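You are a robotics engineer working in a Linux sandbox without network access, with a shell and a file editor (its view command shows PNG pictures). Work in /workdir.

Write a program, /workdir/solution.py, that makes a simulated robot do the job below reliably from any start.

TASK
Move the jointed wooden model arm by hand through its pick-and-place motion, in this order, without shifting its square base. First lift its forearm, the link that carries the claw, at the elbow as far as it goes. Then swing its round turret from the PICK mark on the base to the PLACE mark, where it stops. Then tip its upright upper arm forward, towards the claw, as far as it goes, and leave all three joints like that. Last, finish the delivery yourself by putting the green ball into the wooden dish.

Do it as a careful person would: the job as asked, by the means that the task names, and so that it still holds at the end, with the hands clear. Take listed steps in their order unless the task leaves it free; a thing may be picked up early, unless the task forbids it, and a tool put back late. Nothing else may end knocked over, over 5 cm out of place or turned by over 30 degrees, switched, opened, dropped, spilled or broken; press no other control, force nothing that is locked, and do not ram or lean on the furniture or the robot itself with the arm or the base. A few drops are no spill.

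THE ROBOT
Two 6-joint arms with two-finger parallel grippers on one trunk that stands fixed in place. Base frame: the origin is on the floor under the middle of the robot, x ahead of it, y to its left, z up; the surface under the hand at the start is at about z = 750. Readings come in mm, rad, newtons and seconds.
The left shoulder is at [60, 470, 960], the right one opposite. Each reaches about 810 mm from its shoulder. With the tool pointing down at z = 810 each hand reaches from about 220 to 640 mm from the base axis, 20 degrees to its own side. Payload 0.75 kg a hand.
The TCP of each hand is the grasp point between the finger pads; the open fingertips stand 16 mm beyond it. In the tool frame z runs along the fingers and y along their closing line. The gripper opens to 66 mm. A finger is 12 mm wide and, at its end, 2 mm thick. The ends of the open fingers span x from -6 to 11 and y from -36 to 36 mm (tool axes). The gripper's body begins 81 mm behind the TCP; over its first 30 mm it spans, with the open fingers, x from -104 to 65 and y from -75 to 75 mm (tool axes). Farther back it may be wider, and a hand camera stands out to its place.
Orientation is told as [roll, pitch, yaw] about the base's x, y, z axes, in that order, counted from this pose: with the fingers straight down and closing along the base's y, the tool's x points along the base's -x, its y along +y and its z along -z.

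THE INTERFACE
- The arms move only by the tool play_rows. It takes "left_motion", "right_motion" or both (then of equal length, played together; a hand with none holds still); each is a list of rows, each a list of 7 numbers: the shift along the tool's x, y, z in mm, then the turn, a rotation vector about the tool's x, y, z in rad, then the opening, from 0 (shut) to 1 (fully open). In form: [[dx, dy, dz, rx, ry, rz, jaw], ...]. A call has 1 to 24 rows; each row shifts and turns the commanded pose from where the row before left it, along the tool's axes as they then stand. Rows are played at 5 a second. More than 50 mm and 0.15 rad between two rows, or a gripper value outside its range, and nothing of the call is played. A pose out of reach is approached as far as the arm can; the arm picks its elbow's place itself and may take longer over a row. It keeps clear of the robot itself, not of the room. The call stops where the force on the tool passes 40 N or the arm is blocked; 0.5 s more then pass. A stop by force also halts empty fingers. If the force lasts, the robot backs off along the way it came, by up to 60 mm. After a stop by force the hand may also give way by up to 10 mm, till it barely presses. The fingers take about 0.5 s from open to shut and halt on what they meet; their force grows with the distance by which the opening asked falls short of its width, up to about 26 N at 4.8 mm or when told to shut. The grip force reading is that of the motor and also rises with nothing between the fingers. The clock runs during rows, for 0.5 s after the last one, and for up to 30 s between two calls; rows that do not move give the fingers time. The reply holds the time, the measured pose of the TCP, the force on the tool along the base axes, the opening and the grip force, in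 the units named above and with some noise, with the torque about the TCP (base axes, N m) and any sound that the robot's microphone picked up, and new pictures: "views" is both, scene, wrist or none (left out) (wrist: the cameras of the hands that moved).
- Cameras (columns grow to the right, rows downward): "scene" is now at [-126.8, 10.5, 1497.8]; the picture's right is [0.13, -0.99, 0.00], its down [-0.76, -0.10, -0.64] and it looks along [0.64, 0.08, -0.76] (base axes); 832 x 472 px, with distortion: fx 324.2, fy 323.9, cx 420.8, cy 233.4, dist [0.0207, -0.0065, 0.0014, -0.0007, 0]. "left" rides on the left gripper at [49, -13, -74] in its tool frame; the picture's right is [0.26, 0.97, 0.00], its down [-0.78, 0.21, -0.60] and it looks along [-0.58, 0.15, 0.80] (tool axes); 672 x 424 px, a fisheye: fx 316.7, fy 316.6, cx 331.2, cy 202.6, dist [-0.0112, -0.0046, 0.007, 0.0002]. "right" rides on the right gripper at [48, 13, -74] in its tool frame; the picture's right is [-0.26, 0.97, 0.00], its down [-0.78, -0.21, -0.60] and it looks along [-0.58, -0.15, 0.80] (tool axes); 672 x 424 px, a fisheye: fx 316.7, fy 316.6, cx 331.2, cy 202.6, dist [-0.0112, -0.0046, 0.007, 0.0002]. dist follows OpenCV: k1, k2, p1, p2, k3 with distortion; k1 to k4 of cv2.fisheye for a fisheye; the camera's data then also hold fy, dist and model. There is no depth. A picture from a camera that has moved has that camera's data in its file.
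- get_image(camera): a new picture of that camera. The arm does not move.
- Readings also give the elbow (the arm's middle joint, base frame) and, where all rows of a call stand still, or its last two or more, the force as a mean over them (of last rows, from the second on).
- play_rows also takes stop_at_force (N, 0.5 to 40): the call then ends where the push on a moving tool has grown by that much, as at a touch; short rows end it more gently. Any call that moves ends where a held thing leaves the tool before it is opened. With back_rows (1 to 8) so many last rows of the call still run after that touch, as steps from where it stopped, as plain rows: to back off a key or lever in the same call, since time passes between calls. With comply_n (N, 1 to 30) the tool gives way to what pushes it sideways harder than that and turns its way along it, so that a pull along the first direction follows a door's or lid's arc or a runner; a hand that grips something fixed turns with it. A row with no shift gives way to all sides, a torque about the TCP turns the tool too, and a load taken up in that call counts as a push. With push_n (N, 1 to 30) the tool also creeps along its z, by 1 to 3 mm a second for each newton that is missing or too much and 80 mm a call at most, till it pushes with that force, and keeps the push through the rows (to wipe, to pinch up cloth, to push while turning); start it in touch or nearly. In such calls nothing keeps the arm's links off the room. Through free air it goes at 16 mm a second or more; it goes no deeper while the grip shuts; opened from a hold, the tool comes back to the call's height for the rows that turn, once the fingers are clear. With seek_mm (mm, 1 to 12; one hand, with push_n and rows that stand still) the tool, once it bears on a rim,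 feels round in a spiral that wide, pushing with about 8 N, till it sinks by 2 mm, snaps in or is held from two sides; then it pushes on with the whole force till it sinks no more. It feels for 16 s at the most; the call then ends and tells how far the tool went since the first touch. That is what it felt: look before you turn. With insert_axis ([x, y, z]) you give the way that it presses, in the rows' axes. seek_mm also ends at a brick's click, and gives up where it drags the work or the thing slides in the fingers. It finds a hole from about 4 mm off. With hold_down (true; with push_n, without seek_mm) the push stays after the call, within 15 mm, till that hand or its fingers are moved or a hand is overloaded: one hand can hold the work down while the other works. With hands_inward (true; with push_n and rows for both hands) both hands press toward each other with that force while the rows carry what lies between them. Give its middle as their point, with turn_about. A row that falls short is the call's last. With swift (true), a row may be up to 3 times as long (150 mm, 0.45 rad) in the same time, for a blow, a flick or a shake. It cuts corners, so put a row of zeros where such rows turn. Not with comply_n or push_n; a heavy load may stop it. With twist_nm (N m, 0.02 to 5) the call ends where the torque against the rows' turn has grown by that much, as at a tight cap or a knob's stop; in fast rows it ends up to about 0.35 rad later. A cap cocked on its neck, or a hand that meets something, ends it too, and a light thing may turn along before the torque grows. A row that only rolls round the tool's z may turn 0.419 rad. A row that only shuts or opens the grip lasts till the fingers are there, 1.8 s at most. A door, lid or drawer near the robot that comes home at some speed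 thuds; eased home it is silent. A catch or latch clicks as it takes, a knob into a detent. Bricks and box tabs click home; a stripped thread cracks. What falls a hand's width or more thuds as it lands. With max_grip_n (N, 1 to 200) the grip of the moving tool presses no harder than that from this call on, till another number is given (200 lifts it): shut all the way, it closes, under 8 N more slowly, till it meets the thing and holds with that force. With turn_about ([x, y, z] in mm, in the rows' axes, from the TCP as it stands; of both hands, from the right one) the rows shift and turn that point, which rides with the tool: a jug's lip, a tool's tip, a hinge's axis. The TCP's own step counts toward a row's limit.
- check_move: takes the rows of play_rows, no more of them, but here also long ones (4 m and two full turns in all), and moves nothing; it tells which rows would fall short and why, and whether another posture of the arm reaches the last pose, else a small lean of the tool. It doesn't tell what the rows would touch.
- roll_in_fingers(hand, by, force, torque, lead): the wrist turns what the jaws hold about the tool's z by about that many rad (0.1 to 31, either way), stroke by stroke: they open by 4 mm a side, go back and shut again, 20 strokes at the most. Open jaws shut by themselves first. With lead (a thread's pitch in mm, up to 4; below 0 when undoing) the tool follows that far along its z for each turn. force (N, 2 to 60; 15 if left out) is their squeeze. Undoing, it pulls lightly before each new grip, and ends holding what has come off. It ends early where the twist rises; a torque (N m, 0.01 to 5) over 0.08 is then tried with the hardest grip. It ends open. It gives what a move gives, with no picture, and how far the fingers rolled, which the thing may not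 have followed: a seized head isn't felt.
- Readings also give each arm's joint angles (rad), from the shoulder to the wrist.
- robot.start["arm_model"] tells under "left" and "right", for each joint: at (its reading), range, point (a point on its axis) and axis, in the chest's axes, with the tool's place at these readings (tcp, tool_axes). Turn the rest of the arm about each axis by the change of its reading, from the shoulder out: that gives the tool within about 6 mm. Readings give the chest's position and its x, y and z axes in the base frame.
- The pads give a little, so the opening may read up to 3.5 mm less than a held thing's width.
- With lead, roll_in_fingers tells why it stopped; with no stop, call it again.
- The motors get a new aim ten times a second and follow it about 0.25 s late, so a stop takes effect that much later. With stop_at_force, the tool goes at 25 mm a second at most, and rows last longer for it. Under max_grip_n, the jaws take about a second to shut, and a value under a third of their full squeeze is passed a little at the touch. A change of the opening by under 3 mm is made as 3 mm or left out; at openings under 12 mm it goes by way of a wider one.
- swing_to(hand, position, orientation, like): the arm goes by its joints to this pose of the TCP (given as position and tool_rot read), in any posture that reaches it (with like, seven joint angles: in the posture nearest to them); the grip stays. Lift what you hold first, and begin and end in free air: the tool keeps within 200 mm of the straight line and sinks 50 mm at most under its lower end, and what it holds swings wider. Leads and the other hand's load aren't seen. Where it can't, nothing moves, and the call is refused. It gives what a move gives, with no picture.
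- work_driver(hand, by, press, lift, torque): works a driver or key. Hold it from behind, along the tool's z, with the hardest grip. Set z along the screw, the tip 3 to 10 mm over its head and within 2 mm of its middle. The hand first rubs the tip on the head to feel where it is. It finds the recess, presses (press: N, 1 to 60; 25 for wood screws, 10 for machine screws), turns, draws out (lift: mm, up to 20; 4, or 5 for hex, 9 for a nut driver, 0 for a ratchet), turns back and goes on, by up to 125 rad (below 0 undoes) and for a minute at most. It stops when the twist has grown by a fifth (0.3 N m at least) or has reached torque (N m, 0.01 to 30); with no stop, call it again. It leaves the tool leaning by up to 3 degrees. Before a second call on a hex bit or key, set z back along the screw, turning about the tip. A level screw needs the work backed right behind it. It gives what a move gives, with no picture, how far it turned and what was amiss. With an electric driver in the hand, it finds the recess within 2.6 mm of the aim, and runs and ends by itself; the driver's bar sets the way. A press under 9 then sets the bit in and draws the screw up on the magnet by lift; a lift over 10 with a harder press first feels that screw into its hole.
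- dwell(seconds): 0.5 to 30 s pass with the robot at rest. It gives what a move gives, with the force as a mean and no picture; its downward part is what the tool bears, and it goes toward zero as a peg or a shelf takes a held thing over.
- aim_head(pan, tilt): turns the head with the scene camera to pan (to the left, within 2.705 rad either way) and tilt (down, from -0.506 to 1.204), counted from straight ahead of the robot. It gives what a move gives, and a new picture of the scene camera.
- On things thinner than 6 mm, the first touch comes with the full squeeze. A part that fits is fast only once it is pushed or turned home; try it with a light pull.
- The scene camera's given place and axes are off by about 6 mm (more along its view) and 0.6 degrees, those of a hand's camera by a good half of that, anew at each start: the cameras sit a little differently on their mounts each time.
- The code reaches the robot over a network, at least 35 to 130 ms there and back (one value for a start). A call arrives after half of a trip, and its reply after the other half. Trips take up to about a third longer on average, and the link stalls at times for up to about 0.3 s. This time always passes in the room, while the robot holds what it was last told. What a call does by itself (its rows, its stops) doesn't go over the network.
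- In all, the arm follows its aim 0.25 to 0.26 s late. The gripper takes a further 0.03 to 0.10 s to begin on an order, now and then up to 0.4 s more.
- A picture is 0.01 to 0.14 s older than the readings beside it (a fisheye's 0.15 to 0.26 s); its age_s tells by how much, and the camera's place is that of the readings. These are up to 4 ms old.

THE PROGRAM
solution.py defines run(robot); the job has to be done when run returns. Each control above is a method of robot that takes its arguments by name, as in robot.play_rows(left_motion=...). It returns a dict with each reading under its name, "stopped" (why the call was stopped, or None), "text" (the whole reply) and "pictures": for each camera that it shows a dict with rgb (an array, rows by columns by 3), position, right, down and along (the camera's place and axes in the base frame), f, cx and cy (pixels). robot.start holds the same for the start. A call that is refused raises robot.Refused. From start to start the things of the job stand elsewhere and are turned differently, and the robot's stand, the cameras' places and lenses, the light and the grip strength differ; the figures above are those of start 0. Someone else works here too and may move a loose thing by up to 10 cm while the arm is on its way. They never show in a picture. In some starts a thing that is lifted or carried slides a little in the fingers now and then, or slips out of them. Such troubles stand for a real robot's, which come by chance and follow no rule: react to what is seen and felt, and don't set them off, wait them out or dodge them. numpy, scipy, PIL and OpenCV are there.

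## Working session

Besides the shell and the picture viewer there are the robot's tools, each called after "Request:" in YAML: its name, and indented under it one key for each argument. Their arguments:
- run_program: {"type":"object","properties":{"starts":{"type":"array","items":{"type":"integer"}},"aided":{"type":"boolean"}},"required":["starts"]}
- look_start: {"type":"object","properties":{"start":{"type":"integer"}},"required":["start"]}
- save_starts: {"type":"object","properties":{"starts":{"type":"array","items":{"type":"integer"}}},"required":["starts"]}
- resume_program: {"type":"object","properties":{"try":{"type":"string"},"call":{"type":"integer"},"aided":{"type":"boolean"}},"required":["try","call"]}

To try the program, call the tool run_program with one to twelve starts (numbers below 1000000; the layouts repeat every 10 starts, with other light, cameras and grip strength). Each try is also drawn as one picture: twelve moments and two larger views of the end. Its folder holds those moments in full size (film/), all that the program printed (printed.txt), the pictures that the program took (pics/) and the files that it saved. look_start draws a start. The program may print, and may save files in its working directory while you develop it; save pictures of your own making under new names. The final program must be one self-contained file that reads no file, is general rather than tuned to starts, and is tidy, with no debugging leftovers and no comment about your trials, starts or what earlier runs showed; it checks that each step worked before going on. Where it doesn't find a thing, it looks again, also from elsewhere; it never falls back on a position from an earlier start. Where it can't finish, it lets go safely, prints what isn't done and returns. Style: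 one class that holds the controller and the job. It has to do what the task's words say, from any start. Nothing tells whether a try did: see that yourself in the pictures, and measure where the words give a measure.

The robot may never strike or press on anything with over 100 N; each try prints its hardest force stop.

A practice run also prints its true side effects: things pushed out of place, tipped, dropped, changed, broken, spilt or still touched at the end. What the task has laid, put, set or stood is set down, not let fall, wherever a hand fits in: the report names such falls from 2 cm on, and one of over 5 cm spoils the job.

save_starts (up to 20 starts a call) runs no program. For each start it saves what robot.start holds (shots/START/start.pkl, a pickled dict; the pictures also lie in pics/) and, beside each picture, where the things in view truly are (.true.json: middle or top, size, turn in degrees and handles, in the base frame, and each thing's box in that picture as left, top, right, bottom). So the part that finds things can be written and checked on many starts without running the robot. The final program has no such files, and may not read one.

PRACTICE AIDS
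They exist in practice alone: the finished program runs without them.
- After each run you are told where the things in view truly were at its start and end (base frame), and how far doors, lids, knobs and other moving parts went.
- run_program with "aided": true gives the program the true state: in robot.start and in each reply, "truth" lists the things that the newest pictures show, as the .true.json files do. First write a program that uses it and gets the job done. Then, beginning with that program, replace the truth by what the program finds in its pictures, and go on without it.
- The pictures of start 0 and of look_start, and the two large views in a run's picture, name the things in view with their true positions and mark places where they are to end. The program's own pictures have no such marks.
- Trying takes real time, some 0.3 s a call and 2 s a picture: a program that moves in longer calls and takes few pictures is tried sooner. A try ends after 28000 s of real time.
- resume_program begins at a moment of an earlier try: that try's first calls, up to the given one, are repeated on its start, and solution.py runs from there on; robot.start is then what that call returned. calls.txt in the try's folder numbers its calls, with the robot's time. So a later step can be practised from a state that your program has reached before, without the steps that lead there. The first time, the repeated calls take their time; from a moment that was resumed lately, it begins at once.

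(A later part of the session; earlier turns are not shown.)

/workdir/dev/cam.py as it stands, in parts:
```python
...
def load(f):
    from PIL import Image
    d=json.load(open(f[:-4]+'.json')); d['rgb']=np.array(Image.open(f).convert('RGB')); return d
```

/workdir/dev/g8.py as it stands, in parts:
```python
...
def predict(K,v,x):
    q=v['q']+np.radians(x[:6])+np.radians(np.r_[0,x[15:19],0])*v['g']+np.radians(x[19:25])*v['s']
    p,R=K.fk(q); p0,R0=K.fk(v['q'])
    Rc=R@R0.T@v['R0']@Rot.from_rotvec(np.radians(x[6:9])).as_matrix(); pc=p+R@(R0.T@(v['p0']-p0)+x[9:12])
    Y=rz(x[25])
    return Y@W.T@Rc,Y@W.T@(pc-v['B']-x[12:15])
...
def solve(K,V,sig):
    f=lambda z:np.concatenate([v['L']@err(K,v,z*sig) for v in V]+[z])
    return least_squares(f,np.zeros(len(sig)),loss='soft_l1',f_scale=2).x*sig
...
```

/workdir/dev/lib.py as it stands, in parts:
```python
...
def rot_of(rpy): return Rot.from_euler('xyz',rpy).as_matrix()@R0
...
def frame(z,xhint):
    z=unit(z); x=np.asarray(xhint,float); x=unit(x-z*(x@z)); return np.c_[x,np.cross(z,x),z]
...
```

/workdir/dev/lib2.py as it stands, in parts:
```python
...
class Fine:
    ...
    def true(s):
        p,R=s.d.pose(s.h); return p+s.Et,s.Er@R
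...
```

```bash
cd /workdir; cat > dev/g9.py <<'EOF'
import sys; sys.path.insert(0,'dev')
from g8 import *
def perr(K,v,x):
    R,p=predict(K,v,x); P=np.array([0,0,200.]); return v['R']@R.T@(P-p)+v['p']-P
for s in (1,2,6,14):
    K,G=pickle.load(open(f'/tmp/G{s}.pkl','rb'))
    for name,sig in (('plain',np.r_[[2]*6,[.5]*3,[4]*3,[10]*3,[1e-3]*4,[1e-3]*6,3]),('sag',np.r_[[2]*6,[.5]*3,[4]*3,[10]*3,.03,.03,.5,.5,[1e-3]*6,3]),('lash',np.r_[[2]*6,[.5]*3,[4]*3,[10]*3,[1e-3]*4,[1e-3]*3,.4,.4,1e-3,3]),('both',np.r_[[2]*6,[.5]*3,[4]*3,[10]*3,.03,.03,.5,.5,[1e-3]*3,.4,.4,1e-3,3])):
        x=solve(K,G,sig); e=np.array([perr(K,v,x) for v in G])
        print(s,name,np.sqrt((e**2).mean(0)),np.abs(e).max(0),'off',x[:6],'m',x[6:12],'b',x[12:15],'sag',x[15:19],x[22:24])
        G1=[v for v in G if v['f'][5:8]=='011']
        x=solve(K,[v for v in G1 if v['f'][-11:-9] in('00','01','03','07','12','14')],sig); e=np.array([perr(K,v,x) for v in G1 if v['f'][-11:-9] not in('16','17')])
        print('    few',np.sqrt((e**2).mean(0)),np.abs(e).max(0),'m',x[6:12])
EOF
python dev/g9.py
```

```text
1 plain [0.64 1.01 0.94] [1.63 3.21 4.54] off [-0.35  0.09 -0.35  1.1   0.37  1.27] m [-0.35 -0.   -0.18  4.15 -1.24 -3.97] b [-0.81 -0.38 -0.76] sag [-0. -0.  0.  0.] [0. 0.]
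    few [0.52 0.25 0.4 ] [1.37 0.58 0.87] m [-0.34  0.09 -0.04  4.06 -1.8  -2.78]
1 sag [0.61 0.93 0.9 ] [1.5  3.04 4.44] off [-0.36  0.13 -0.32  1.1   0.35  1.28] m [-0.13  0.   -0.14  3.61 -1.09 -3.8 ] b [-0.86 -0.38 -2.19] sag [-0.   -0.01  0.47  0.37] [ 0. -0.]
    few [0.52 0.21 0.38] [1.3  0.44 0.85] m [-0.15  0.05 -0.06  3.61 -1.5  -3.3 ]
1 lash [0.62 0.99 0.9 ] [1.61 3.23 4.46] off [-0.36  0.12 -0.35  1.09  0.36  1.27] m [-0.22  0.   -0.17  3.8  -1.12 -3.88] b [-0.86 -0.37 -1.74] sag [-0. -0.  0.  0.] [0.14 0.12]
    few [0.45 0.31 0.42] [1.02 0.71 0.83] m [-0.24  0.08 -0.05  3.69 -1.55 -3.17]
1 both [0.6  0.91 0.89] [1.48 2.99 4.38] off [-0.35  0.17 -0.4   1.1   0.35  1.28] m [-0.14 -0.01 -0.15  3.59 -1.09 -3.81] b [-0.76 -0.45 -2.45] sag [ 0.   -0.    0.29  0.55] [ 0.09 -0.1 ]
    few [0.5  0.22 0.37] [1.24 0.44 0.85] m [-0.15  0.05 -0.06  3.59 -1.5  -3.28]
2 plain [0.46 1.04 0.94] [1.55 2.74 3.82] off [-0.53  0.07  0.09  1.39  0.34  0.98] m [ 0.02  0.04 -0.09  5.06  0.81  1.95] b [-2.57 -0.29 -2.55] sag [-0. -0.  0.  0.] [0. 0.]
    few [0.34 0.26 0.3 ] [0.89 0.52 0.77] m [ 0.03  0.1  -0.03  4.9   0.52  2.69]
2 sag [0.44 1.01 0.93] [1.51 2.89 3.76] off [-0.53  0.03  0.12  1.39  0.34  0.98] m [ 0.09  0.04 -0.09  4.89  0.87  2.06] b [-2.58 -0.29 -2.81] sag [ 0.   -0.    0.11  0.13] [-0. -0.]
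    few [0.33 0.25 0.3 ] [0.89 0.44 0.62] m [ 0.08  0.08 -0.05  4.81  0.51  2.64]
2 lash [0.45 1.04 0.94] [1.53 2.77 3.81] off [-0.53  0.07  0.09  1.39  0.34  0.98] m [ 0.03  0.04 -0.09  5.03  0.83  1.99] b [-2.55 -0.3  -2.62] sag [ 0. -0.  0.  0.] [0.01 0.01]
    few [0.33 0.26 0.31] [0.85 0.5  0.79] m [ 0.05  0.1  -0.03  4.84  0.55  2.66]
2 both [0.48 1.   0.92] [1.62 2.88 3.7 ] off [-0.52  0.01  0.12  1.39  0.34  0.98] m [ 0.07  0.03 -0.09  4.89  0.85  1.97] b [-2.68 -0.24 -2.73] sag [ 0.   -0.    0.13  0.31] [-0.01 -0.11]
    few [0.32 0.26 0.3 ] [0.89 0.44 0.61] m [ 0.08  0.07 -0.05  4.79  0.5   2.68]
6 plain [0.68 1.14 1.03] [1.43 2.19 4.35] off [-0.71 -0.16 -0.37  2.66  1.64 -1.93] m [-0.73 -0.2  -0.04 -0.33  0.4  -1.49] b [-3.46 -0.51  0.71] sag [ 0. -0.  0.  0.] [0. 0.]
    few [0.8  0.56 0.56] [1.66 1.13 0.91] m [-0.61  0.02  0.14 -0.93 -0.64  0.63]
6 sag [0.75 1.   0.89] [1.85 2.41 3.9 ] off [-0.73 -0.3  -0.29  2.62  1.62 -1.97] m [-0.37 -0.17 -0.02 -1.21  0.55 -1.35] b [-3.76 -0.38 -1.19] sag [ 0.01 -0.01  0.73  0.66] [ 0. -0.]
    few [0.86 0.54 0.53] [1.89 1.17 0.88] m [-0.4  -0.02  0.11 -1.41 -0.32 -0.06]
6 lash [0.73 1.06 0.93] [1.59 2.53 4.09] off [-0.72 -0.05 -0.44  2.61  1.63 -1.94] m [-0.47 -0.19 -0.03 -0.88  0.49 -1.14] b [-3.08 -0.77 -1.08] sag [-0. -0.  0.  0.] [0.2  0.25]
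    few [0.79 0.44 0.61] [1.72 0.87 0.88] m [-0.46  0.02  0.14 -1.39 -0.37  0.03]
6 both [0.73 1.02 0.84] [1.81 2.61 3.52] off [-0.72 -0.3  -0.33  2.62  1.6  -1.98] m [-0.38 -0.18 -0.02 -1.28  0.56 -1.57] b [-3.97 -0.27 -1.29] sag [ 0.02 -0.    0.36  1.07] [ 0.17 -0.26]
    few [0.84 0.52 0.5 ] [1.86 1.1  0.83] m [-0.4  -0.03  0.11 -1.49 -0.32  0.06]
14 plain [0.35 0.38 0.44] [0.68 0.69 0.88] off [-0.41  0.16 -0.67  0.32  3.97 -2.42] m [-0.18  0.03  0.1   2.27  0.18 -2.  ] b [-6.85  2.45  0.7 ] sag [ 0. -0.  0.  0.] [0. 0.]
    few [0.41 0.41 0.43] [0.71 0.67 0.74] m [-0.24  0.07  0.17  2.51 -0.4  -1.79]
14 sag [0.4  0.34 0.41] [0.67 0.8  0.7 ] off [-0.39  0.11 -0.54  0.35  3.72 -2.43] m [ 0.02  0.03  0.12  1.68  0.36 -3.02] b [-8.34  3.35 -0.35] sag [-0.   -0.    0.64  0.59] [0. 0.]
    few [0.46 0.47 0.39] [0.95 1.07 0.62] m [-0.04  0.    0.13  2.07 -0.14 -2.13]
14 lash [0.41 0.38 0.44] [0.77 0.71 0.86] off [-0.41  0.25 -0.71  0.34  3.91 -2.43] m [-0.06  0.05  0.12  1.83  0.3  -2.35] b [-7.25  2.7  -0.54] sag [-0. -0.  0.  0.] [0.17 0.12]
    few [0.44 0.36 0.44] [0.92 0.75 0.82] m [-0.15  0.07  0.17  2.22 -0.2  -2.16]
14 both [0.4  0.34 0.41] [0.71 0.81 0.8 ] off [-0.4   0.17 -0.61  0.35  3.6  -2.43] m [ 0.01  0.03  0.12  1.66  0.35 -2.87] b [-8.04  3.17 -0.65] sag [-0.   -0.    0.42  0.62] [0.09 0.11]
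    few [0.46 0.46 0.39] [0.98 1.05 0.62] m [-0.04  0.    0.13  2.06 -0.14 -2.11]
```

```bash
cd /workdir; python - <<'EOF'
from PIL import Image
import numpy as np,glob,json
ims=[]
for s in (0,1,2,3,6,8,10,11,13,14,15,17):
    f=f'shots/{s}/pics/000_right.png'; f=glob.glob(f'shots/{s}/pics/*right.png')[0]; j=json.load(open(f[:-4]+'.json'))
    print(s,j['f'],j['cx'],j['cy'])
    ims.append(np.array(Image.open(f).convert('RGB').crop((150,70,550,290)).resize((600,330),Image.BICUBIC)))
Image.fromarray(np.concatenate([np.concatenate(ims[i:i+3],1) for i in range(0,12,3)])).save('view/a.png')
EOF
```

```text
0 316.7 331.2 202.6
1 316.7 331.2 202.6
2 316.7 331.2 202.6
3 316.7 331.2 202.6
6 316.7 331.2 202.6
8 316.7 331.2 202.6
10 316.7 331.2 202.6
11 316.7 331.2 202.6
13 316.7 331.2 202.6
14 316.7 331.2 202.6
15 316.7 331.2 202.6
17 316.7 331.2 202.6
```

View /workdir/view/a.png

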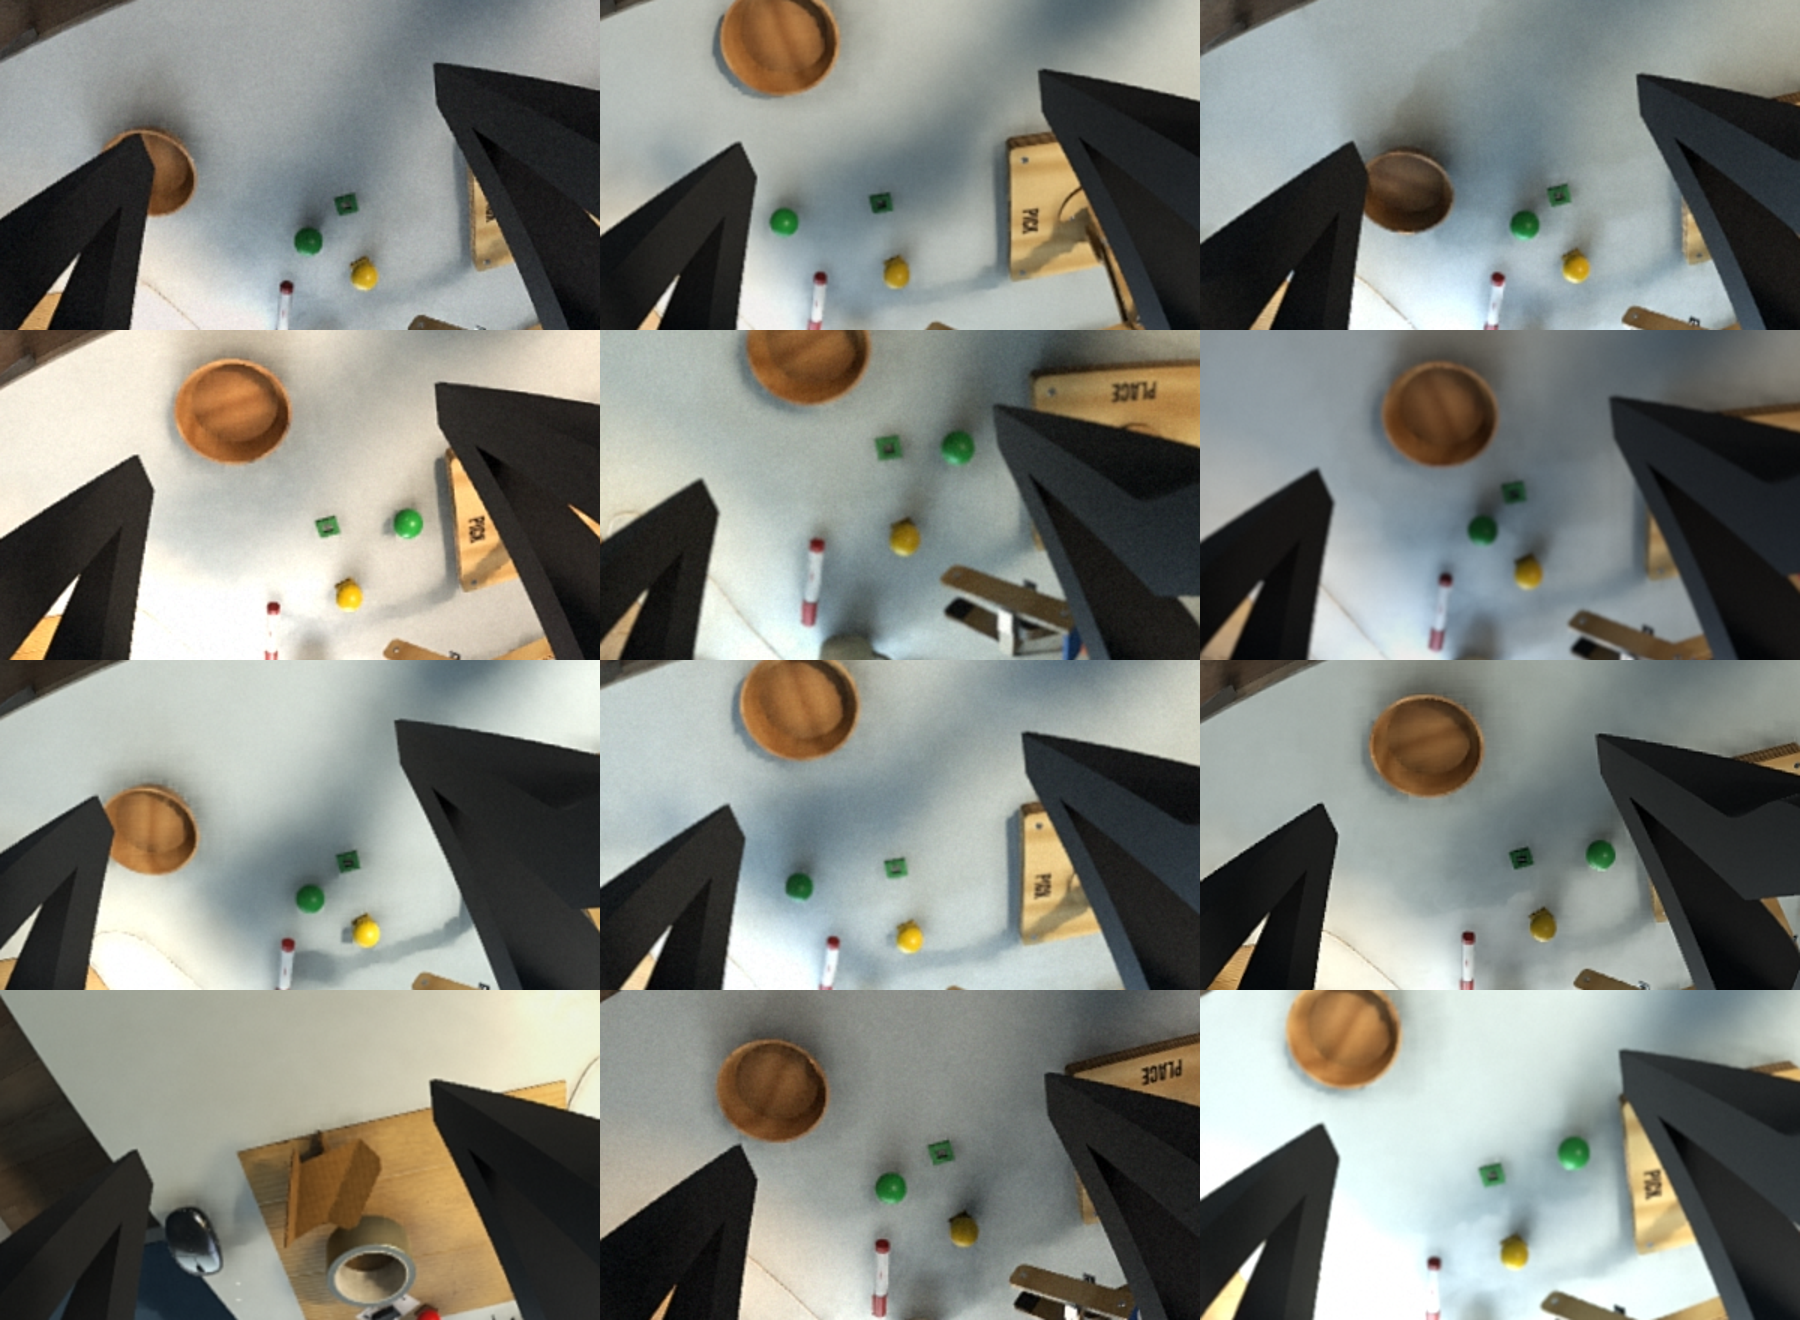

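```bash
mkdir -p /workdir/src; cd /workdir; cat > src/a_geometry.py <<'EOF'
"""Move the wooden model arm through its pick-and-place motion, then put the green ball in the dish.

The left hand pinches the model's forearm across its edges and leads it along each joint's arc.
The wrist supplies the torque, so the light base is hardly pushed. The right hand carries the ball.
Lengths are in mm. The robot's joints are in rad, every other angle is in degrees.
"""
import warnings
from types import SimpleNamespace

import cv2
import numpy as np
from scipy.optimize import least_squares
from scipy.spatial.transform import Rotation

TABLE_Z = 750.0
UP = np.array([0.0, 0.0, 1.0])


# ---------------------------------------------------------------------------------- geometry

def unit(v):
    v = np.asarray(v, float)
    return v / np.linalg.norm(v, axis=-1, keepdims=True)


def pose(position=(0, 0, 0), turn=(0, 0, 0)):
    """A 4 x 4 pose from a position and a rotation vector in degrees or a rotation matrix."""
    turn = np.asarray(turn, float)
    result = np.eye(4)
    result[:3, :3] = turn if turn.ndim == 2 else cv2.Rodrigues(np.radians(turn))[0]
    result[:3, 3] = position
    return result


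def inverse(t):
    return pose(-t[:3, 3] @ t[:3, :3], t[:3, :3].T)


def apply(t, points):
    return np.asarray(points, float) @ t[:3, :3].T + t[:3, 3]


def turn_of(t):
    """The rotation vector of a pose, in degrees."""
    return np.degrees(Rotation.from_matrix(t[:3, :3]).as_rotvec())


def difference(a, b):
    """The shift and the turn, along the fixed axes, that take pose b to pose a."""
    return np.r_[a[:3, 3] - b[:3, 3], turn_of(a[:3, :3] @ b[:3, :3].T)]


def displaced(t, change):
    return pose(t[:3, 3] + change[:3], pose(turn=change[3:6])[:3, :3] @ t[:3, :3])


def tool_pose(position, fingers, camera_side):
    """The tool pose with the fingers along one direction and the camera towards another."""
    z = unit(fingers)
    x = unit(camera_side - z * (z @ camera_side))
    return pose(position, np.c_[x, np.cross(z, x), z])


def circle(count):
    angles = np.linspace(0, 2 * np.pi, count, endpoint=False)
    return np.c_[np.cos(angles), np.sin(angles)]


def hull(points):
    return cv2.convexHull(np.asarray(points, np.float32), returnPoints=False).ravel()

EOF
cat > src/c_pictures.py <<'EOF'

# ---------------------------------------------------------------------------------- pictures

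def read_picture(data):
    """A picture with its lens, its camera's pose as read, and maps of what each pixel looks like."""
    rgb = cv2.GaussianBlur(data["rgb"].astype(np.float32), (0, 0), 0.7)
    brightness = rgb.mean(2)
    grey = rgb[brightness >= np.median(brightness)]
    cast = np.median(grey / grey.mean(1, keepdims=True), axis=0)
    red, green, blue = np.moveaxis(rgb / np.clip(cast, 0.85, 1.15), 2, 0)
    total = red + green + blue + 30
    axes = Rotation.from_matrix(np.c_[data["right"], data["down"], data["along"]]).as_matrix()
    return SimpleNamespace(
        rgb=rgb, pose=pose(data["position"], axes), fisheye=data.get("model") == "fisheye",
        focus=np.array([data["f"], data.get("fy", data["f"])]), centre=np.array([data["cx"], data["cy"]]),
        dist=np.array(data.get("dist", np.zeros(5)), float),
        wood=np.clip((red - blue) / total / 0.2, 0.15, 1.15),
        green=np.clip((green - np.maximum(red, blue)) / total / 0.15, 0.1, 1.1),
        dark=-np.log(brightness + 10))


def project(picture, camera, points):
    """The pixels at which a camera at this pose sees the points."""
    x, y, z = np.moveaxis((np.asarray(points, float) - camera[:3, 3]) @ camera[:3, :3], -1, 0)
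    k = picture.dist
    if picture.fisheye:
        radius = np.hypot(x, y) + 1e-9
        angle = np.arctan2(radius, z)
        scale = angle * np.polyval(np.r_[k[3::-1], 1], np.minimum(angle, 1.3) ** 2) / radius
        u, v = x * scale, y * scale
    else:
        x, y = x / np.maximum(z, 1), y / np.maximum(z, 1)
        r2 = x * x + y * y
        scale = np.polyval([k[4], k[1], k[0], 1], np.minimum(r2, 2.5))
        u = x * scale + 2 * k[2] * x * y + k[3] * (r2 + 2 * x * x)
        v = y * scale + 2 * k[3] * x * y + k[2] * (r2 + 2 * y * y)
    return np.stack([u, v], -1) * picture.focus + picture.centre


def sample(image, pixels):
    pixels = np.asarray(pixels, np.float32)
    return cv2.remap(image, pixels[..., 0], pixels[..., 1], cv2.INTER_LINEAR)


def find_edges(picture, inside, pixels, normals, reach):
    """How far along each normal the map `inside` drops, and whether it does so clearly."""
    offsets = np.arange(-reach - 4, reach + 4.1, 0.5)
    line = pixels[:, None] + offsets[:, None] * normals[:, None]
    level, colour = sample(inside, line), sample(picture.rgb, line)
    drop = level[:, :-8] - level[:, 8:]
    contrast = np.linalg.norm(colour[:, 5:-3] - colour[:, 3:-5], axis=2)
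    offsets, rows = offsets[4:-4], np.arange(len(pixels))
    score = drop * (1 - 0.4 * np.abs(offsets) / (reach + 2))
    best = 4 + score[:, 4:-4].argmax(1)
    peak = (contrast * (np.abs(np.arange(len(offsets)) - best[:, None]) <= 3)).argmax(1).clip(1)
    before, at, after = (contrast[rows, peak + i] for i in (-1, 0, 1))
    fraction = np.clip(0.5 * (before - after) / np.minimum(before - 2 * at + after, -1e-6), -1, 1)
    return offsets[peak] + 0.5 * fraction, drop[rows, best] > 0.3


def fit_outline(picture, inside, outline, spread, reach, hidden=None):
    """Lay an outline on the picture's edges by changing its parameters, which start at zero.

    outline(x) gives a function from parameters to the pixels of the points that make the outline
    at x, and their outward normals. spread is how uncertain each parameter is, and reach how many
    pixels the outline may be off. The result tells the share of the outline that lies on an edge.
    """
    x, prior = np.zeros(len(spread)), 1 / np.asarray(spread, float) ** 2
    height, width = inside.shape
    for reach in [r for r in (40, 30, 24, 18, 12, 8, 5) if r <= reach] + [4, 3, 3, 3]:
        pixels_at, normals = outline(x)
        pixels = pixels_at(x)
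        seen = ((pixels > 4) & (pixels < (width - 5, height - 5))).all(1)
        if hidden is not None and seen.any():
            seen &= sample(hidden, pixels[None])[0] < 0.5
        if seen.sum() < 12:
            return SimpleNamespace(x=x, share=0.0, count=0, information=np.diag(prior))
        offsets, clear = find_edges(picture, inside, pixels, normals, reach)
        edges, scale = pixels + offsets[:, None] * normals, max(0.6, reach / 6)
        error = -offsets
        slopes = np.array([((pixels_at(x + 0.01 * d) - pixels) * normals).sum(1) / 0.01 for d in np.eye(len(x))])
        for _ in range(4):
            weight = (seen & clear) / (1 + (error / scale) ** 2) ** (1 if reach > 4 else 2) / (2.5 * scale) ** 2
            information = (slopes * weight) @ slopes.T
            x = x - np.linalg.solve(information + np.diag(prior), slopes @ (weight * error) + prior * x)
            error = ((pixels_at(x) - edges) * normals).sum(1)
    count = int((seen & clear & (np.abs(error) < 1.2)).sum())
    return SimpleNamespace(x=x, share=count / seen.sum(), count=count, information=information)


def normals_of(tangents):
    return unit(tangents[:, ::-1] * (1, -1))

EOF
cat > dev/g10.py <<'EOF'
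import sys,glob,pickle; sys.path.insert(0,'dev')
exec(open('src/a_geometry.py').read()+open('src/c_pictures.py').read())
from lib import rot_of
np.set_printoptions(precision=2)
data=[]
for s in range(20):
    st=pickle.load(open(f'shots/{s}/start.pkl','rb'))
    for h in ('left','right'):
        p=read_picture(st['pictures'][h]); T=pose(st[h+'_position'],rot_of(st[h+'_tool_rot'])); data.append((s,h,p,inverse(T)@p.pose))
print(data[0][3],data[1][3],np.std([d[3] for d in data[::2]],0))
def back(p,cam,uv,ax,val):
    f=lambda z:project(p,cam,np.insert(z,ax,val))-uv
    return np.insert(least_squares(f,[0,0.] if ax==1 else [0,0]).x,ax,val)
s,h,p,cam=data[3]
F=np.array([[back(p,cam,(150,230),1,-42),back(p,cam,(243.3,165.3),2,16),back(p,cam,(254,188.7),2,16),back(p,cam,(240.7,290),1,-33)],
            [back(p,cam,(511,290),1,33),back(p,cam,(444.7,145.3),2,16),back(p,cam,(444,116.7),2,16),back(p,cam,(550,136.7),1,40)]])
print(F)
def pts(F,h):
    u=np.linspace(0.12,0.88,10)[:,None,None,None]
    P=(F[:,:-1]*(1-u)+F[:,1:]*u).reshape(-1,3); T=np.broadcast_to(F[:,1:]-F[:,:-1],(10,2,3,3)).reshape(-1,3)
    return (P,T) if h=='right' else (P*(1,-1,1),-T*(1,-1,1))
def mount(p,cam,F,h):
    P,T=pts(F,h)
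    def outline(x):
        at=lambda x:project(p,cam,P-x)
        return at,normals_of(project(p,cam,P-x+0.01*T)-at(x))
    return fit_outline(p,p.dark,outline,[4,4,4],30)
for it in range(4):
    R=[mount(p,cam,F,h) for s,h,p,cam in data]
    good=[i for i,r in enumerate(R) if r.share>0.7]
    print(it,len(good),np.mean([R[i].x for i in good],0),np.std([R[i].x for i in good],0),np.mean([R[i].share for i in good]))
    obs=[]
    for i in good:
        s,h,p,cam=data[i]; P,T=pts(F,h); uv=project(p,cam,P-R[i].x); n=normals_of(project(p,cam,P-R[i].x+0.01*T)-uv)
        o,ok=find_edges(p,p.dark,uv,n,4); obs.append((p,cam,h,R[i].x,uv+o[:,None]*n,n,ok))
    f=lambda z:np.concatenate([((project(p,cam,pts(F+z.reshape(2,4,3),h)[0]-x)-e)*n).sum(1)[ok] for p,cam,h,x,e,n,ok in obs]+[z/0.7])
    F=F+least_squares(f,np.zeros(24),loss='soft_l1',f_scale=0.5).x.reshape(2,4,3)
    F-=np.mean([R[i].x*((1,-1,1) if data[i][1]=='left' else 1) for i in good],0)
print(np.round(F,1).tolist())
for (s,h,p,cam) in data:
    r=mount(p,cam,F,h); print(s,h,r.x,round(r.share,2),end=' | ' if h=='left' else '\n')
EOF
python dev/g10.py
```

```text
[[  0.25  -0.78  -0.58  49.9 ]
 [  0.97   0.2    0.15 -12.46]
 [ -0.    -0.6    0.8  -73.85]
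 [  0.     0.     0.     1.  ]] [[ -0.26  -0.78  -0.58  47.87]
 [  0.97  -0.21  -0.15  12.62]
 [ -0.    -0.6    0.8  -73.52]
 [  0.     0.     0.     1.  ]] [[0.   0.   0.   0.86]
 [0.   0.   0.   0.9 ]
 [0.   0.   0.   0.15]
 [0.   0.   0.   0.  ]]
[[[ 14.5  -42.   -22.74]
  [  5.9  -28.79  16.  ]
  [ -3.87 -28.87  16.  ]
  [-17.83 -33.   -16.77]]

 [[ -0.55  33.   -43.91]
  [ -3.56  37.36  16.  ]
  [  6.6   38.04  16.  ]
  [ 25.06  40.   -37.27]]]
0 20 [-2.28  0.03 -0.85] [2.79 4.05 3.05] 0.7833333333333333
1 33 [ 0.89 -0.43 -1.05] [2.5  2.85 3.01] 0.8464646464646465
2 36 [ 0.13 -0.7  -0.12] [2.54 2.65 3.08] 0.901388888888889
3 36 [-0.01 -0.72 -0.  ] [2.55 2.63 3.07] 0.9050925925925927
[[[14.7, -50.7, -20.6], [7.2, -33.0, 18.1], [-2.7, -32.5, 17.3], [-15.3, -36.3, -15.2]], [[-22.4, 38.6, -41.6], [-2.5, 33.2, 17.3], [7.5, 33.5, 18.2], [18.0, 57.6, -35.3]]]
0 left [0.1  1.69 0.74] 0.97 | 0 right [-0.45 -3.49 -1.03] 0.92
1 left [ 1.08 -1.48 -3.77] 0.93 | 1 right [ 0.91 -3.98  1.32] 0.98
2 left [3.36 0.76 3.22] 0.82 | 2 right [ 3.73 -5.26 -3.24] 0.97
3 left [-3.77  1.53  1.37] 0.85 | 3 right [-3.17 -3.8  -0.73] 0.97
4 left [ 1.79 -2.68 -4.72] 0.88 | 4 right [ 0.76 -3.26  0.23] 0.77
5 left [-1.5  -3.7  -0.14] 0.85 | 5 right [1.98 0.46 1.32] 0.75
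6 left [-3.18 -1.69 -1.38] 0.72 | 6 right [-1.07  6.11  0.8 ] 0.95
7 left [-0.99  0.55  0.35] 0.67 | 7 right [ 0.51 -0.13 -3.63] 0.92
8 left [ 2.   -1.88 -0.49] 0.92 | 8 right [-1.58  2.06 -0.08] 1.0
9 left [-7.02  1.19  7.35] 0.6 | 9 right [-3.07  1.49  8.09] 1.0
10 left [-5.55 -0.41  2.54] 0.85 | 10 right [-4.77  4.73  1.86] 0.98
11 left [ 0.28 -0.47 -4.29] 0.98 | 11 right [-0.6  -0.82  0.2 ] 1.0
12 left [0.22 0.47 3.5 ] 0.98 | 12 right [0.12 0.5  1.17] 0.98
13 left [-3.01  1.8   4.83] 0.93 | 13 right [ 0.35  1.45 -1.49] 0.67
14 left [ 0.24 -0.69 -3.61] 0.97 | 14 right [ 3.7  -0.75  1.69] 0.75
15 left [ 0.68 -1.8  -0.26] 0.8 | 15 right [ 1.08 -3.89  4.68] 0.95
16 left [-1.92  0.31  7.01] 0.6 | 16 right [ 1.36  1.48 -6.74] 0.8
17 left [ 3.45 -1.96 -4.16] 0.85 | 17 right [-2.77 -0.93  0.28] 0.98
18 left [4.98 3.45 0.27] 0.83 | 18 right [-2.95 -1.25  3.97] 0.9
19 left [ 1.57 -6.   -0.18] 0.92 | 19 right [ 3.23 -2.32 -3.24] 0.97
```

```bash
cd /workdir; cat > src/b_kinematics.py <<'EOF'

# -------------------------------------------------------------------------------- the robot's arms

MOVING = [0, 1, 3, 4, 5, 6]                  # the six joints among the seven readings
FINGERS_DOWN = np.diag([-1.0, 1.0, -1.0])    # the tool's axes at zero roll, pitch and yaw
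# How far the command leads each joint while it turns backwards and forwards: friction and sag.
LEAD = np.array([[-3, -42, -13, -6, -6, -3], [3, -5, 2, 3, 1, 3]]) * 1e-3
LEAD_RANGE = np.array([6, 18, 14, 10, 12, 0]) * 1e-3
# The outline of the open fingers as the right hand's camera sees them, in the tool's frame.
FINGER_OUTLINE = np.array([
    [[14.7, -50.7, -20.6], [7.2, -33.0, 18.1], [-2.7, -32.5, 17.3], [-15.3, -36.3, -15.2]],
    [[-22.4, 38.6, -41.6], [-2.5, 33.2, 17.3], [7.5, 33.5, 18.2], [18.0, 57.6, -35.3]]])


def describe_arm(start, name):
    """An arm's kinematics, with room for its command and for what is learnt about its errors."""
    model = start["arm_model"][name]
    chest = pose(start["chest position"], np.transpose(start["chest axes"]))
    tool_axes = Rotation.from_matrix(chest[:3, :3] @ np.transpose(model["tool_axes"])).as_matrix()
    return SimpleNamespace(
        name=name, at=np.array(model["at"])[MOVING], limits=np.array(model["range"])[MOVING].T,
        points=apply(chest, model["point"])[MOVING], axes=unit(model["axis"])[MOVING] @ chest[:3, :3].T,
        tool=pose(apply(chest, model["tcp"]), tool_axes),
        fingers=FINGER_OUTLINE if name == "right" else FINGER_OUTLINE[:, ::-1] * (1, -1, 1),
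        command=None, jaw=1.0, lead=LEAD.copy(), offsets=np.zeros(6), mount=np.zeros(6))


def forward(arm, joints, with_slopes=False):
    """The tool's pose at these joint angles, and if asked how it shifts and turns with each."""
    turns = Rotation.from_rotvec(arm.axes * (joints - arm.at)[:, None]).as_matrix()
    chain, axes, points = np.eye(4), [], []
    for axis, point, turn in zip(arm.axes, arm.points, turns):
        axes.append(chain[:3, :3] @ axis)
        points.append(apply(chain, point))
        chain = chain @ pose(point - turn @ point, turn)
    tool = chain @ arm.tool
    if not with_slopes:
        return tool
    return tool, np.c_[np.cross(axes, tool[:3, 3] - points), np.degrees(axes)].T


def solve(arm, goal, joints):
    """The joint angles near the given ones that put the tool at the goal, or None."""
    weights = np.array([1, 1, 1, 3, 3, 3])
    for _ in range(60):
        tool, slopes = forward(arm, joints, with_slopes=True)
        error, slopes = weights * difference(goal, tool), weights[:, None] * slopes
        if np.linalg.norm(error) < 0.02:
            return joints
        step = np.linalg.solve(slopes.T @ slopes + 4 * np.eye(6), slopes.T @ error)
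        joints = joints + step * min(1, 0.3 / np.abs(step).max())
    return None


def plan_line(arm, joints, goal, pace):
    """Joint angles along a straight way to the goal, `pace` mm apart, or None if there is no such way.

    The last joint rolls the way round that keeps it inside its range.
    """
    start = forward(arm, joints)
    shift, axis = goal[:3, 3] - start[:3, 3], np.cross(start[:3, 2], goal[:3, 2])
    angle = np.degrees(np.arctan2(np.linalg.norm(axis), start[:3, 2] @ goal[:3, 2]))
    change = np.r_[shift, axis * angle / (np.linalg.norm(axis) + 1e-12)]
    count = int(max(np.linalg.norm(shift), 3.5 * angle) / pace) + 1
    path = [joints]
    for target in [displaced(start, change * (i + 1) / count) for i in range(count)] + [goal]:
        path.append(solve(arm, target, path[-1]))
        if path[-1] is None:
            return None
    path = np.delete(path, -2, axis=0)
    roll = np.clip((path[-1, 5] + np.pi) % (2 * np.pi) - np.pi, *(0.98 * arm.limits[:, 5]))
    path[:, 5] = np.linspace(joints[5], roll, count + 1)
    if (path[1:] < arm.limits[0] + 0.03).any() or (path[1:] > arm.limits[1] - 0.03).any():
        return None
    rows = max(count, int(np.ceil(abs(roll - joints[5]) / (0.007 * pace))))
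    return np.transpose([np.interp(np.linspace(0, count, rows + 1), np.arange(count + 1), q) for q in path.T])[1:]

EOF
cat > src/d_model.py <<'EOF'

# -------------------------------------------------------------------------------- the wooden model
# Its frame stands on the table under the middle of the base, x towards PICK and z up. Its state is
# x, y, z and yaw of that frame, then the turret's swing, the upper arm's lean and the forearm's lift.

SWING, LEAN, LIFT = 0, 1, 2
REST_ANGLES = np.array([0.0, 5.0, 22.0])
STOP_ANGLES = np.array([90.0, 30.0, 50.0])
BASE_SIDE, BASE_TOP = 200.0, 24.0


def base_pose(state):
    return pose(state[:3], (0, 0, state[3]))


def link_poses(angles):
    """The base, the turret, the upper arm and the forearm in the model's frame."""
    turret = pose(turn=(0, 0, -angles[SWING]))
    upper_arm = turret @ pose((0, 0, 80), (0, angles[LEAN], 0))
    return np.array([np.eye(4), turret, upper_arm, upper_arm @ pose((0, 0, 110), (0, 10 - angles[LIFT], 0))])


def build_model():
    """The parts as prisms: their faces, and points on their edges with the two faces that meet there."""
    def rounded(corners, radius, count=16):
        return (np.array(corners)[:, None] + radius * circle(count)).reshape(-1, 2)

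    corner = BASE_SIDE / 2 - 6
    prisms = [  # link, axis, section, extent along the axis
        (0, 2, rounded(corner * np.array([(-1, -1), (1, -1), (1, 1), (-1, 1)]), 6), (3, BASE_TOP)),
        (1, 2, rounded([(0, 0)], 45, 24), (25, 31)),
        (1, 2, rounded([(-34, 0)], 6, 12), (31, 81)),
        (1, 1, np.r_[rounded([(0, 80)], 16), [(-16, 31), (16, 31)]], (-18, 18)),
        (2, 1, rounded([(0, 0), (0, 110)], 11), (-11.2, 11.2)),
        (3, 1, rounded([(0, 0), (135, 0)], 9.1), (-5, 5)),
        (3, 1, np.array([(115, 17), (132, 31), (196, -46), (179, -60)]), (-24, 24))]
    solids, marks = [], []
    for number, (link, axis, section, (low, high)) in enumerate(prisms):
        section = section[hull(section)].astype(float)
        sides = np.roll(section, -1, 0) - section
        normals, corners = (np.insert(v, axis, 0, axis=1) for v in (normals_of(sides), section))
        sides, along = np.insert(sides, axis, 0, axis=1), np.eye(3)[axis]
        solids.append((link, np.r_[normals, [along, -along]], np.r_[(normals * corners).sum(1), high, -low]))
        if number == len(prisms) - 1:   # the claw's box only hides things
            break
        for i, (start, side, normal) in enumerate(zip(corners, sides, normals)):
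            for origin, edge, other in ((start + low * along, side, -along), (start + high * along, side, along),
                                        (start + low * along, (high - low) * along, normals[i - 1])):
                count = max(1, int(np.linalg.norm(edge) / 4))
                marks += [(link, origin + (k + 0.5) / count * edge, unit(edge), normal, other) for k in range(count)]
    links, points, *directions = map(np.array, zip(*marks))
    return SimpleNamespace(solids=solids, links=links, points=points, directions=directions)


def model_points(model, angles, chosen):
    frames = link_poses(angles)[model.links[chosen]]
    return np.einsum("nij,nj->ni", frames[:, :3, :3], model.points[chosen]) + frames[:, :3, 3]


def model_silhouette(model, angles, eye):
    """Which edge points lie on the model's silhouette as seen from the eye, and the way out at each."""
    frames = link_poses(angles)
    rays = model_points(model, angles, slice(None)) - eye
    along, first, second = (np.einsum("nij,nj->ni", frames[model.links, :3, :3], d) for d in model.directions)
    chosen = np.flatnonzero((rays * first).sum(1) * (rays * second).sum(1) < 0)
    out = unit(np.cross(rays[chosen], along[chosen]))
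    out *= np.sign((out * (first + second)[chosen]).sum(1))[:, None]
    free = np.ones(len(chosen), bool)
    for link, normals, limits in model.solids:
        room = limits - normals @ apply(inverse(frames[link]), eye)
        for beside in (0.002, 0.01):
            rate = (unit(rays[chosen]) + beside * out) @ frames[link, :3, :3] @ normals.T + 1e-12
            free &= np.where(rate < 0, room / rate, 0).max(1) >= np.where(rate > 0, room / rate, 1e9).min(1)
    return chosen[free], along[chosen[free]], out[free]


def fit_model(picture, camera, model, base, angles, spread, reach, hidden=None):
    """Fit the base's pose (a shift and a turn in its own frame) and the three angles to a picture."""
    def camera_at(x):
        return inverse(base @ pose(x[:3], x[3:6])) @ camera

    def outline(x):
        eye = camera_at(x)
        chosen, along, out = model_silhouette(model, angles + x[6:], eye[:3, 3])
        points = model_points(model, angles + x[6:], chosen)
        pixels = project(picture, eye, points)
        normals = normals_of(project(picture, eye, points + 0.1 * along) - pixels)
        normals *= np.sign(((project(picture, eye, points + out) - pixels) * normals).sum(1))[:, None]
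        return lambda y: project(picture, camera_at(y), model_points(model, angles + y[6:], chosen)), normals

    fit = fit_outline(picture, picture.wood, outline, spread, reach, hidden)
    fit.base, fit.angles = base @ pose(fit.x[:3], fit.x[3:6]), angles + fit.x[6:]
    return fit


def plan_view(picture, camera, inside, height, cell):
    """A map resampled on a level plane in front of the robot, and the place of each of its cells."""
    places = np.stack(np.meshgrid(np.arange(180, 850, cell), np.arange(-650, 650, cell), [height]), -1)[:, :, 0]
    return sample(inside, project(picture, camera, places)), places


def best_places(score, places, count, apart):
    """The places of the highest peaks of a score, with their cells."""
    score = score.copy()
    for _ in range(count):
        cell = np.unravel_index(score.argmax(), score.shape)
        yield places[cell], cell
        score[np.linalg.norm(places - places[cell], axis=2) < apart] = -np.inf


def contrast_kernel(distance, inner, outer):
    """A filter that takes the mean within `inner` less the mean of a ring from `outer` on."""
    core, ring = distance <= inner, (distance >= outer) & (distance <= 1.25 * outer)
    return (core / core.sum() - ring / ring.sum()).astype(np.float32)


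def find_model(picture, model):
    """The model's state from a picture of the whole table, or None."""
    wood, places = plan_view(picture, picture.pose, picture.wood, TABLE_Z + BASE_TOP, 5.0)
    grid = np.stack(np.meshgrid(*[np.arange(-200, 201, 5.0)] * 2, [0]), -1)[:, :, 0]
    yaws = np.arange(0, 90, 10)
    scores = np.array([
        cv2.filter2D(wood, -1, contrast_kernel(np.abs(apply(pose(turn=(0, 0, -yaw)), grid)).max(2), 95, 110))
        for yaw in yaws])
    fits = [fit_model(picture, picture.pose, model, pose((*place[:2], TABLE_Z), (0, 0, yaw)), REST_ANGLES,
                      (10, 10, 3, 0.6, 0.6, 6, 3, 3, 5), 8)
            for place, cell in best_places(scores.max(0), places, 3, 120)
            for yaw in yaws[scores[:, cell[0], cell[1]].argmax()] + np.array([-180, -90, 0, 90])]
    best = max(fits, key=lambda fit: fit.share)
    return np.r_[best.base[:2, 3], TABLE_Z, turn_of(best.base)[2], best.angles] if best.share > 0.5 else None

EOF
cat > dev/core.py <<'EOF'
import glob,pickle,time,json,sys
exec(''.join(open(f).read() for f in sorted(glob.glob('/workdir/src/*.py'))))
np.set_printoptions(precision=2,suppress=True,linewidth=170)
from PIL import Image
def load(f):
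    d=json.load(open(f[:-4]+'.json')); d['rgb']=np.array(Image.open(f).convert('RGB')); return d
def truth(f): return {t['name']:t for t in json.load(open(f[:-4]+'.true.json'))['things']}
def grid(ims,cols,out):
    ims=ims+[0*ims[0]]*(-len(ims)%cols)
    Image.fromarray(np.concatenate([np.concatenate(ims[i:i+cols],1) for i in range(0,len(ims),cols)])).save(out)
EOF
cat > dev/g11.py <<'EOF'
exec(open('dev/core.py').read())
M=build_model()
of=fit_model
def fit_model(*a,**k):
    r=of(*a,**k); L.append(round(r.share,2)); return r
for s in range(20):
    f=glob.glob(f'shots/{s}/pics/*scene.png')[0]; T=truth(f); L=[]; t=time.time()
    r=find_model(read_picture(load(f)),M)
    print(s,r,T.get('wooden turret',{}).get('pivot'),np.array(L),round(time.time()-t,1))
EOF
python dev/g11.py
```

```text
0 [591.84 159.51 750.   -90.14  -0.02   5.43  22.83] [590.0, 160.0, 777.0] [0.74 0.94 0.67 0.62 0.42 0.4  0.39 0.39 0.12 0.12 0.13 0.08] 0.4
1 [581.82 114.96 750.   -89.39   0.07   5.51  21.47] [590.0, 110.0, 777.0] [0.69 0.86 0.62 0.58 0.39 0.39 0.4  0.47 0.1  0.11 0.08 0.1 ] 0.4
2 [579.37 211.65 750.   -89.75  -0.15   5.12  22.21] [590.0, 210.0, 777.0] [0.7  0.95 0.73 0.63 0.07 0.04 0.03 0.05 0.27 0.2  0.2  0.2 ] 0.4
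3 [608.81 113.67 750.   -89.34  -0.31   5.59  22.11] [590.0, 110.0, 777.0] [0.74 0.87 0.64 0.61 0.12 0.09 0.07 0.1  0.03 0.02 0.02 0.04] 0.4
4 [549.97 167.53 750.   -89.79  -0.28   5.06  22.18] [540.0, 160.0, 777.0] [0.76 0.97 0.67 0.77 0.41 0.37 0.34 0.34 0.12 0.1  0.1  0.1 ] 0.4
5 [544.72 158.59 750.   -89.68   0.24   4.43  22.04] [540.0, 160.0, 777.0] [0.74 0.94 0.68 0.74 0.39 0.37 0.34 0.34 0.02 0.03 0.01 0.02] 0.4
6 [502.01 210.72 750.   -89.88   0.3    5.54  22.5 ] [490.0, 210.0, 777.0] [0.76 0.97 0.69 0.66 0.16 0.13 0.12 0.13 0.41 0.29 0.3  0.29] 0.4
7 [546.13 109.93 750.   -90.34   0.35   6.27  22.26] [540.0, 110.0, 777.0] [0.73 0.95 0.65 0.63 0.49 0.39 0.38 0.39 0.34 0.34 0.33 0.39] 0.4
8 [539.17 159.27 750.   -89.81   0.28   5.04  22.06] [540.0, 160.0, 777.0] [0.76 0.95 0.66 0.64 0.4  0.4  0.37 0.36 0.03 0.01 0.06 0.05] 0.4
9 [539.21 159.03 750.   -89.83  -0.1    5.37  22.39] [540.0, 160.0, 777.0] [0.74 0.95 0.65 0.62 0.15 0.1  0.09 0.43 0.27 0.23 0.26 0.24] 0.4
10 [584.54 163.77 750.   -88.76   0.46   5.15  21.83] [590.0, 160.0, 777.0] [0.67 0.89 0.61 0.69 0.43 0.37 0.37 0.37 0.02 0.02 0.02 0.05] 0.4
11 [577.42 115.14 750.   -89.99   0.27   6.48  22.13] [590.0, 110.0, 777.0] [0.48 0.66 0.45 0.38 0.45 0.38 0.38 0.39 0.33 0.04 0.28 0.31] 0.4
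12 [575.15 217.92 750.   -90.14  -0.17   6.5   22.84] [590.0, 210.0, 777.0] [0.69 0.92 0.64 0.6  0.22 0.36 0.36 0.43 0.03 0.04 0.04 0.03] 0.4
13 [570.85 117.86 750.   -89.91   0.31   6.45  21.03] [590.0, 110.0, 777.0] [0.45 0.75 0.44 0.44 0.13 0.36 0.37 0.43 0.21 0.11 0.22 0.2 ] 0.4
14 [542.   170.23 750.   -89.49   0.48   5.31  22.36] [540.0, 160.0, 777.0] [0.75 0.97 0.68 0.77 0.4  0.39 0.34 0.34 0.06 0.06 0.05 0.07] 0.4
15 [544.06 164.38 750.   -89.91  -0.07   5.83  22.17] [540.0, 160.0, 777.0] [0.69 0.9  0.63 0.6  0.38 0.36 0.36 0.41 0.01 0.01 0.01 0.11] 0.4
16 [486.77 209.89 750.   -89.92   0.38   5.51  22.01] [490.0, 210.0, 777.0] [0.69 0.89 0.63 0.59 0.07 0.05 0.01 0.02 0.32 0.24 0.25 0.26] 0.4
17 [533.66 107.81 750.   -89.89  -0.12   5.15  21.44] [540.0, 110.0, 777.0] [0.73 0.92 0.65 0.61 0.23 0.1  0.22 0.22 0.39 0.37 0.36 0.37] 0.4
18 [533.88 177.45 750.   -89.42   0.54   5.95  22.51] [540.0, 160.0, 777.0] [0.67 0.88 0.58 0.57 0.05 0.04 0.01 0.   0.28 0.23 0.23 0.26] 0.4
19 [532.04 149.85 750.   -90.82  -0.15   5.66  22.37] [540.0, 160.0, 777.0] [0.75 0.95 0.65 0.64 0.45 0.44 0.36 0.36 0.03 0.03 0.03 0.03] 0.4
```

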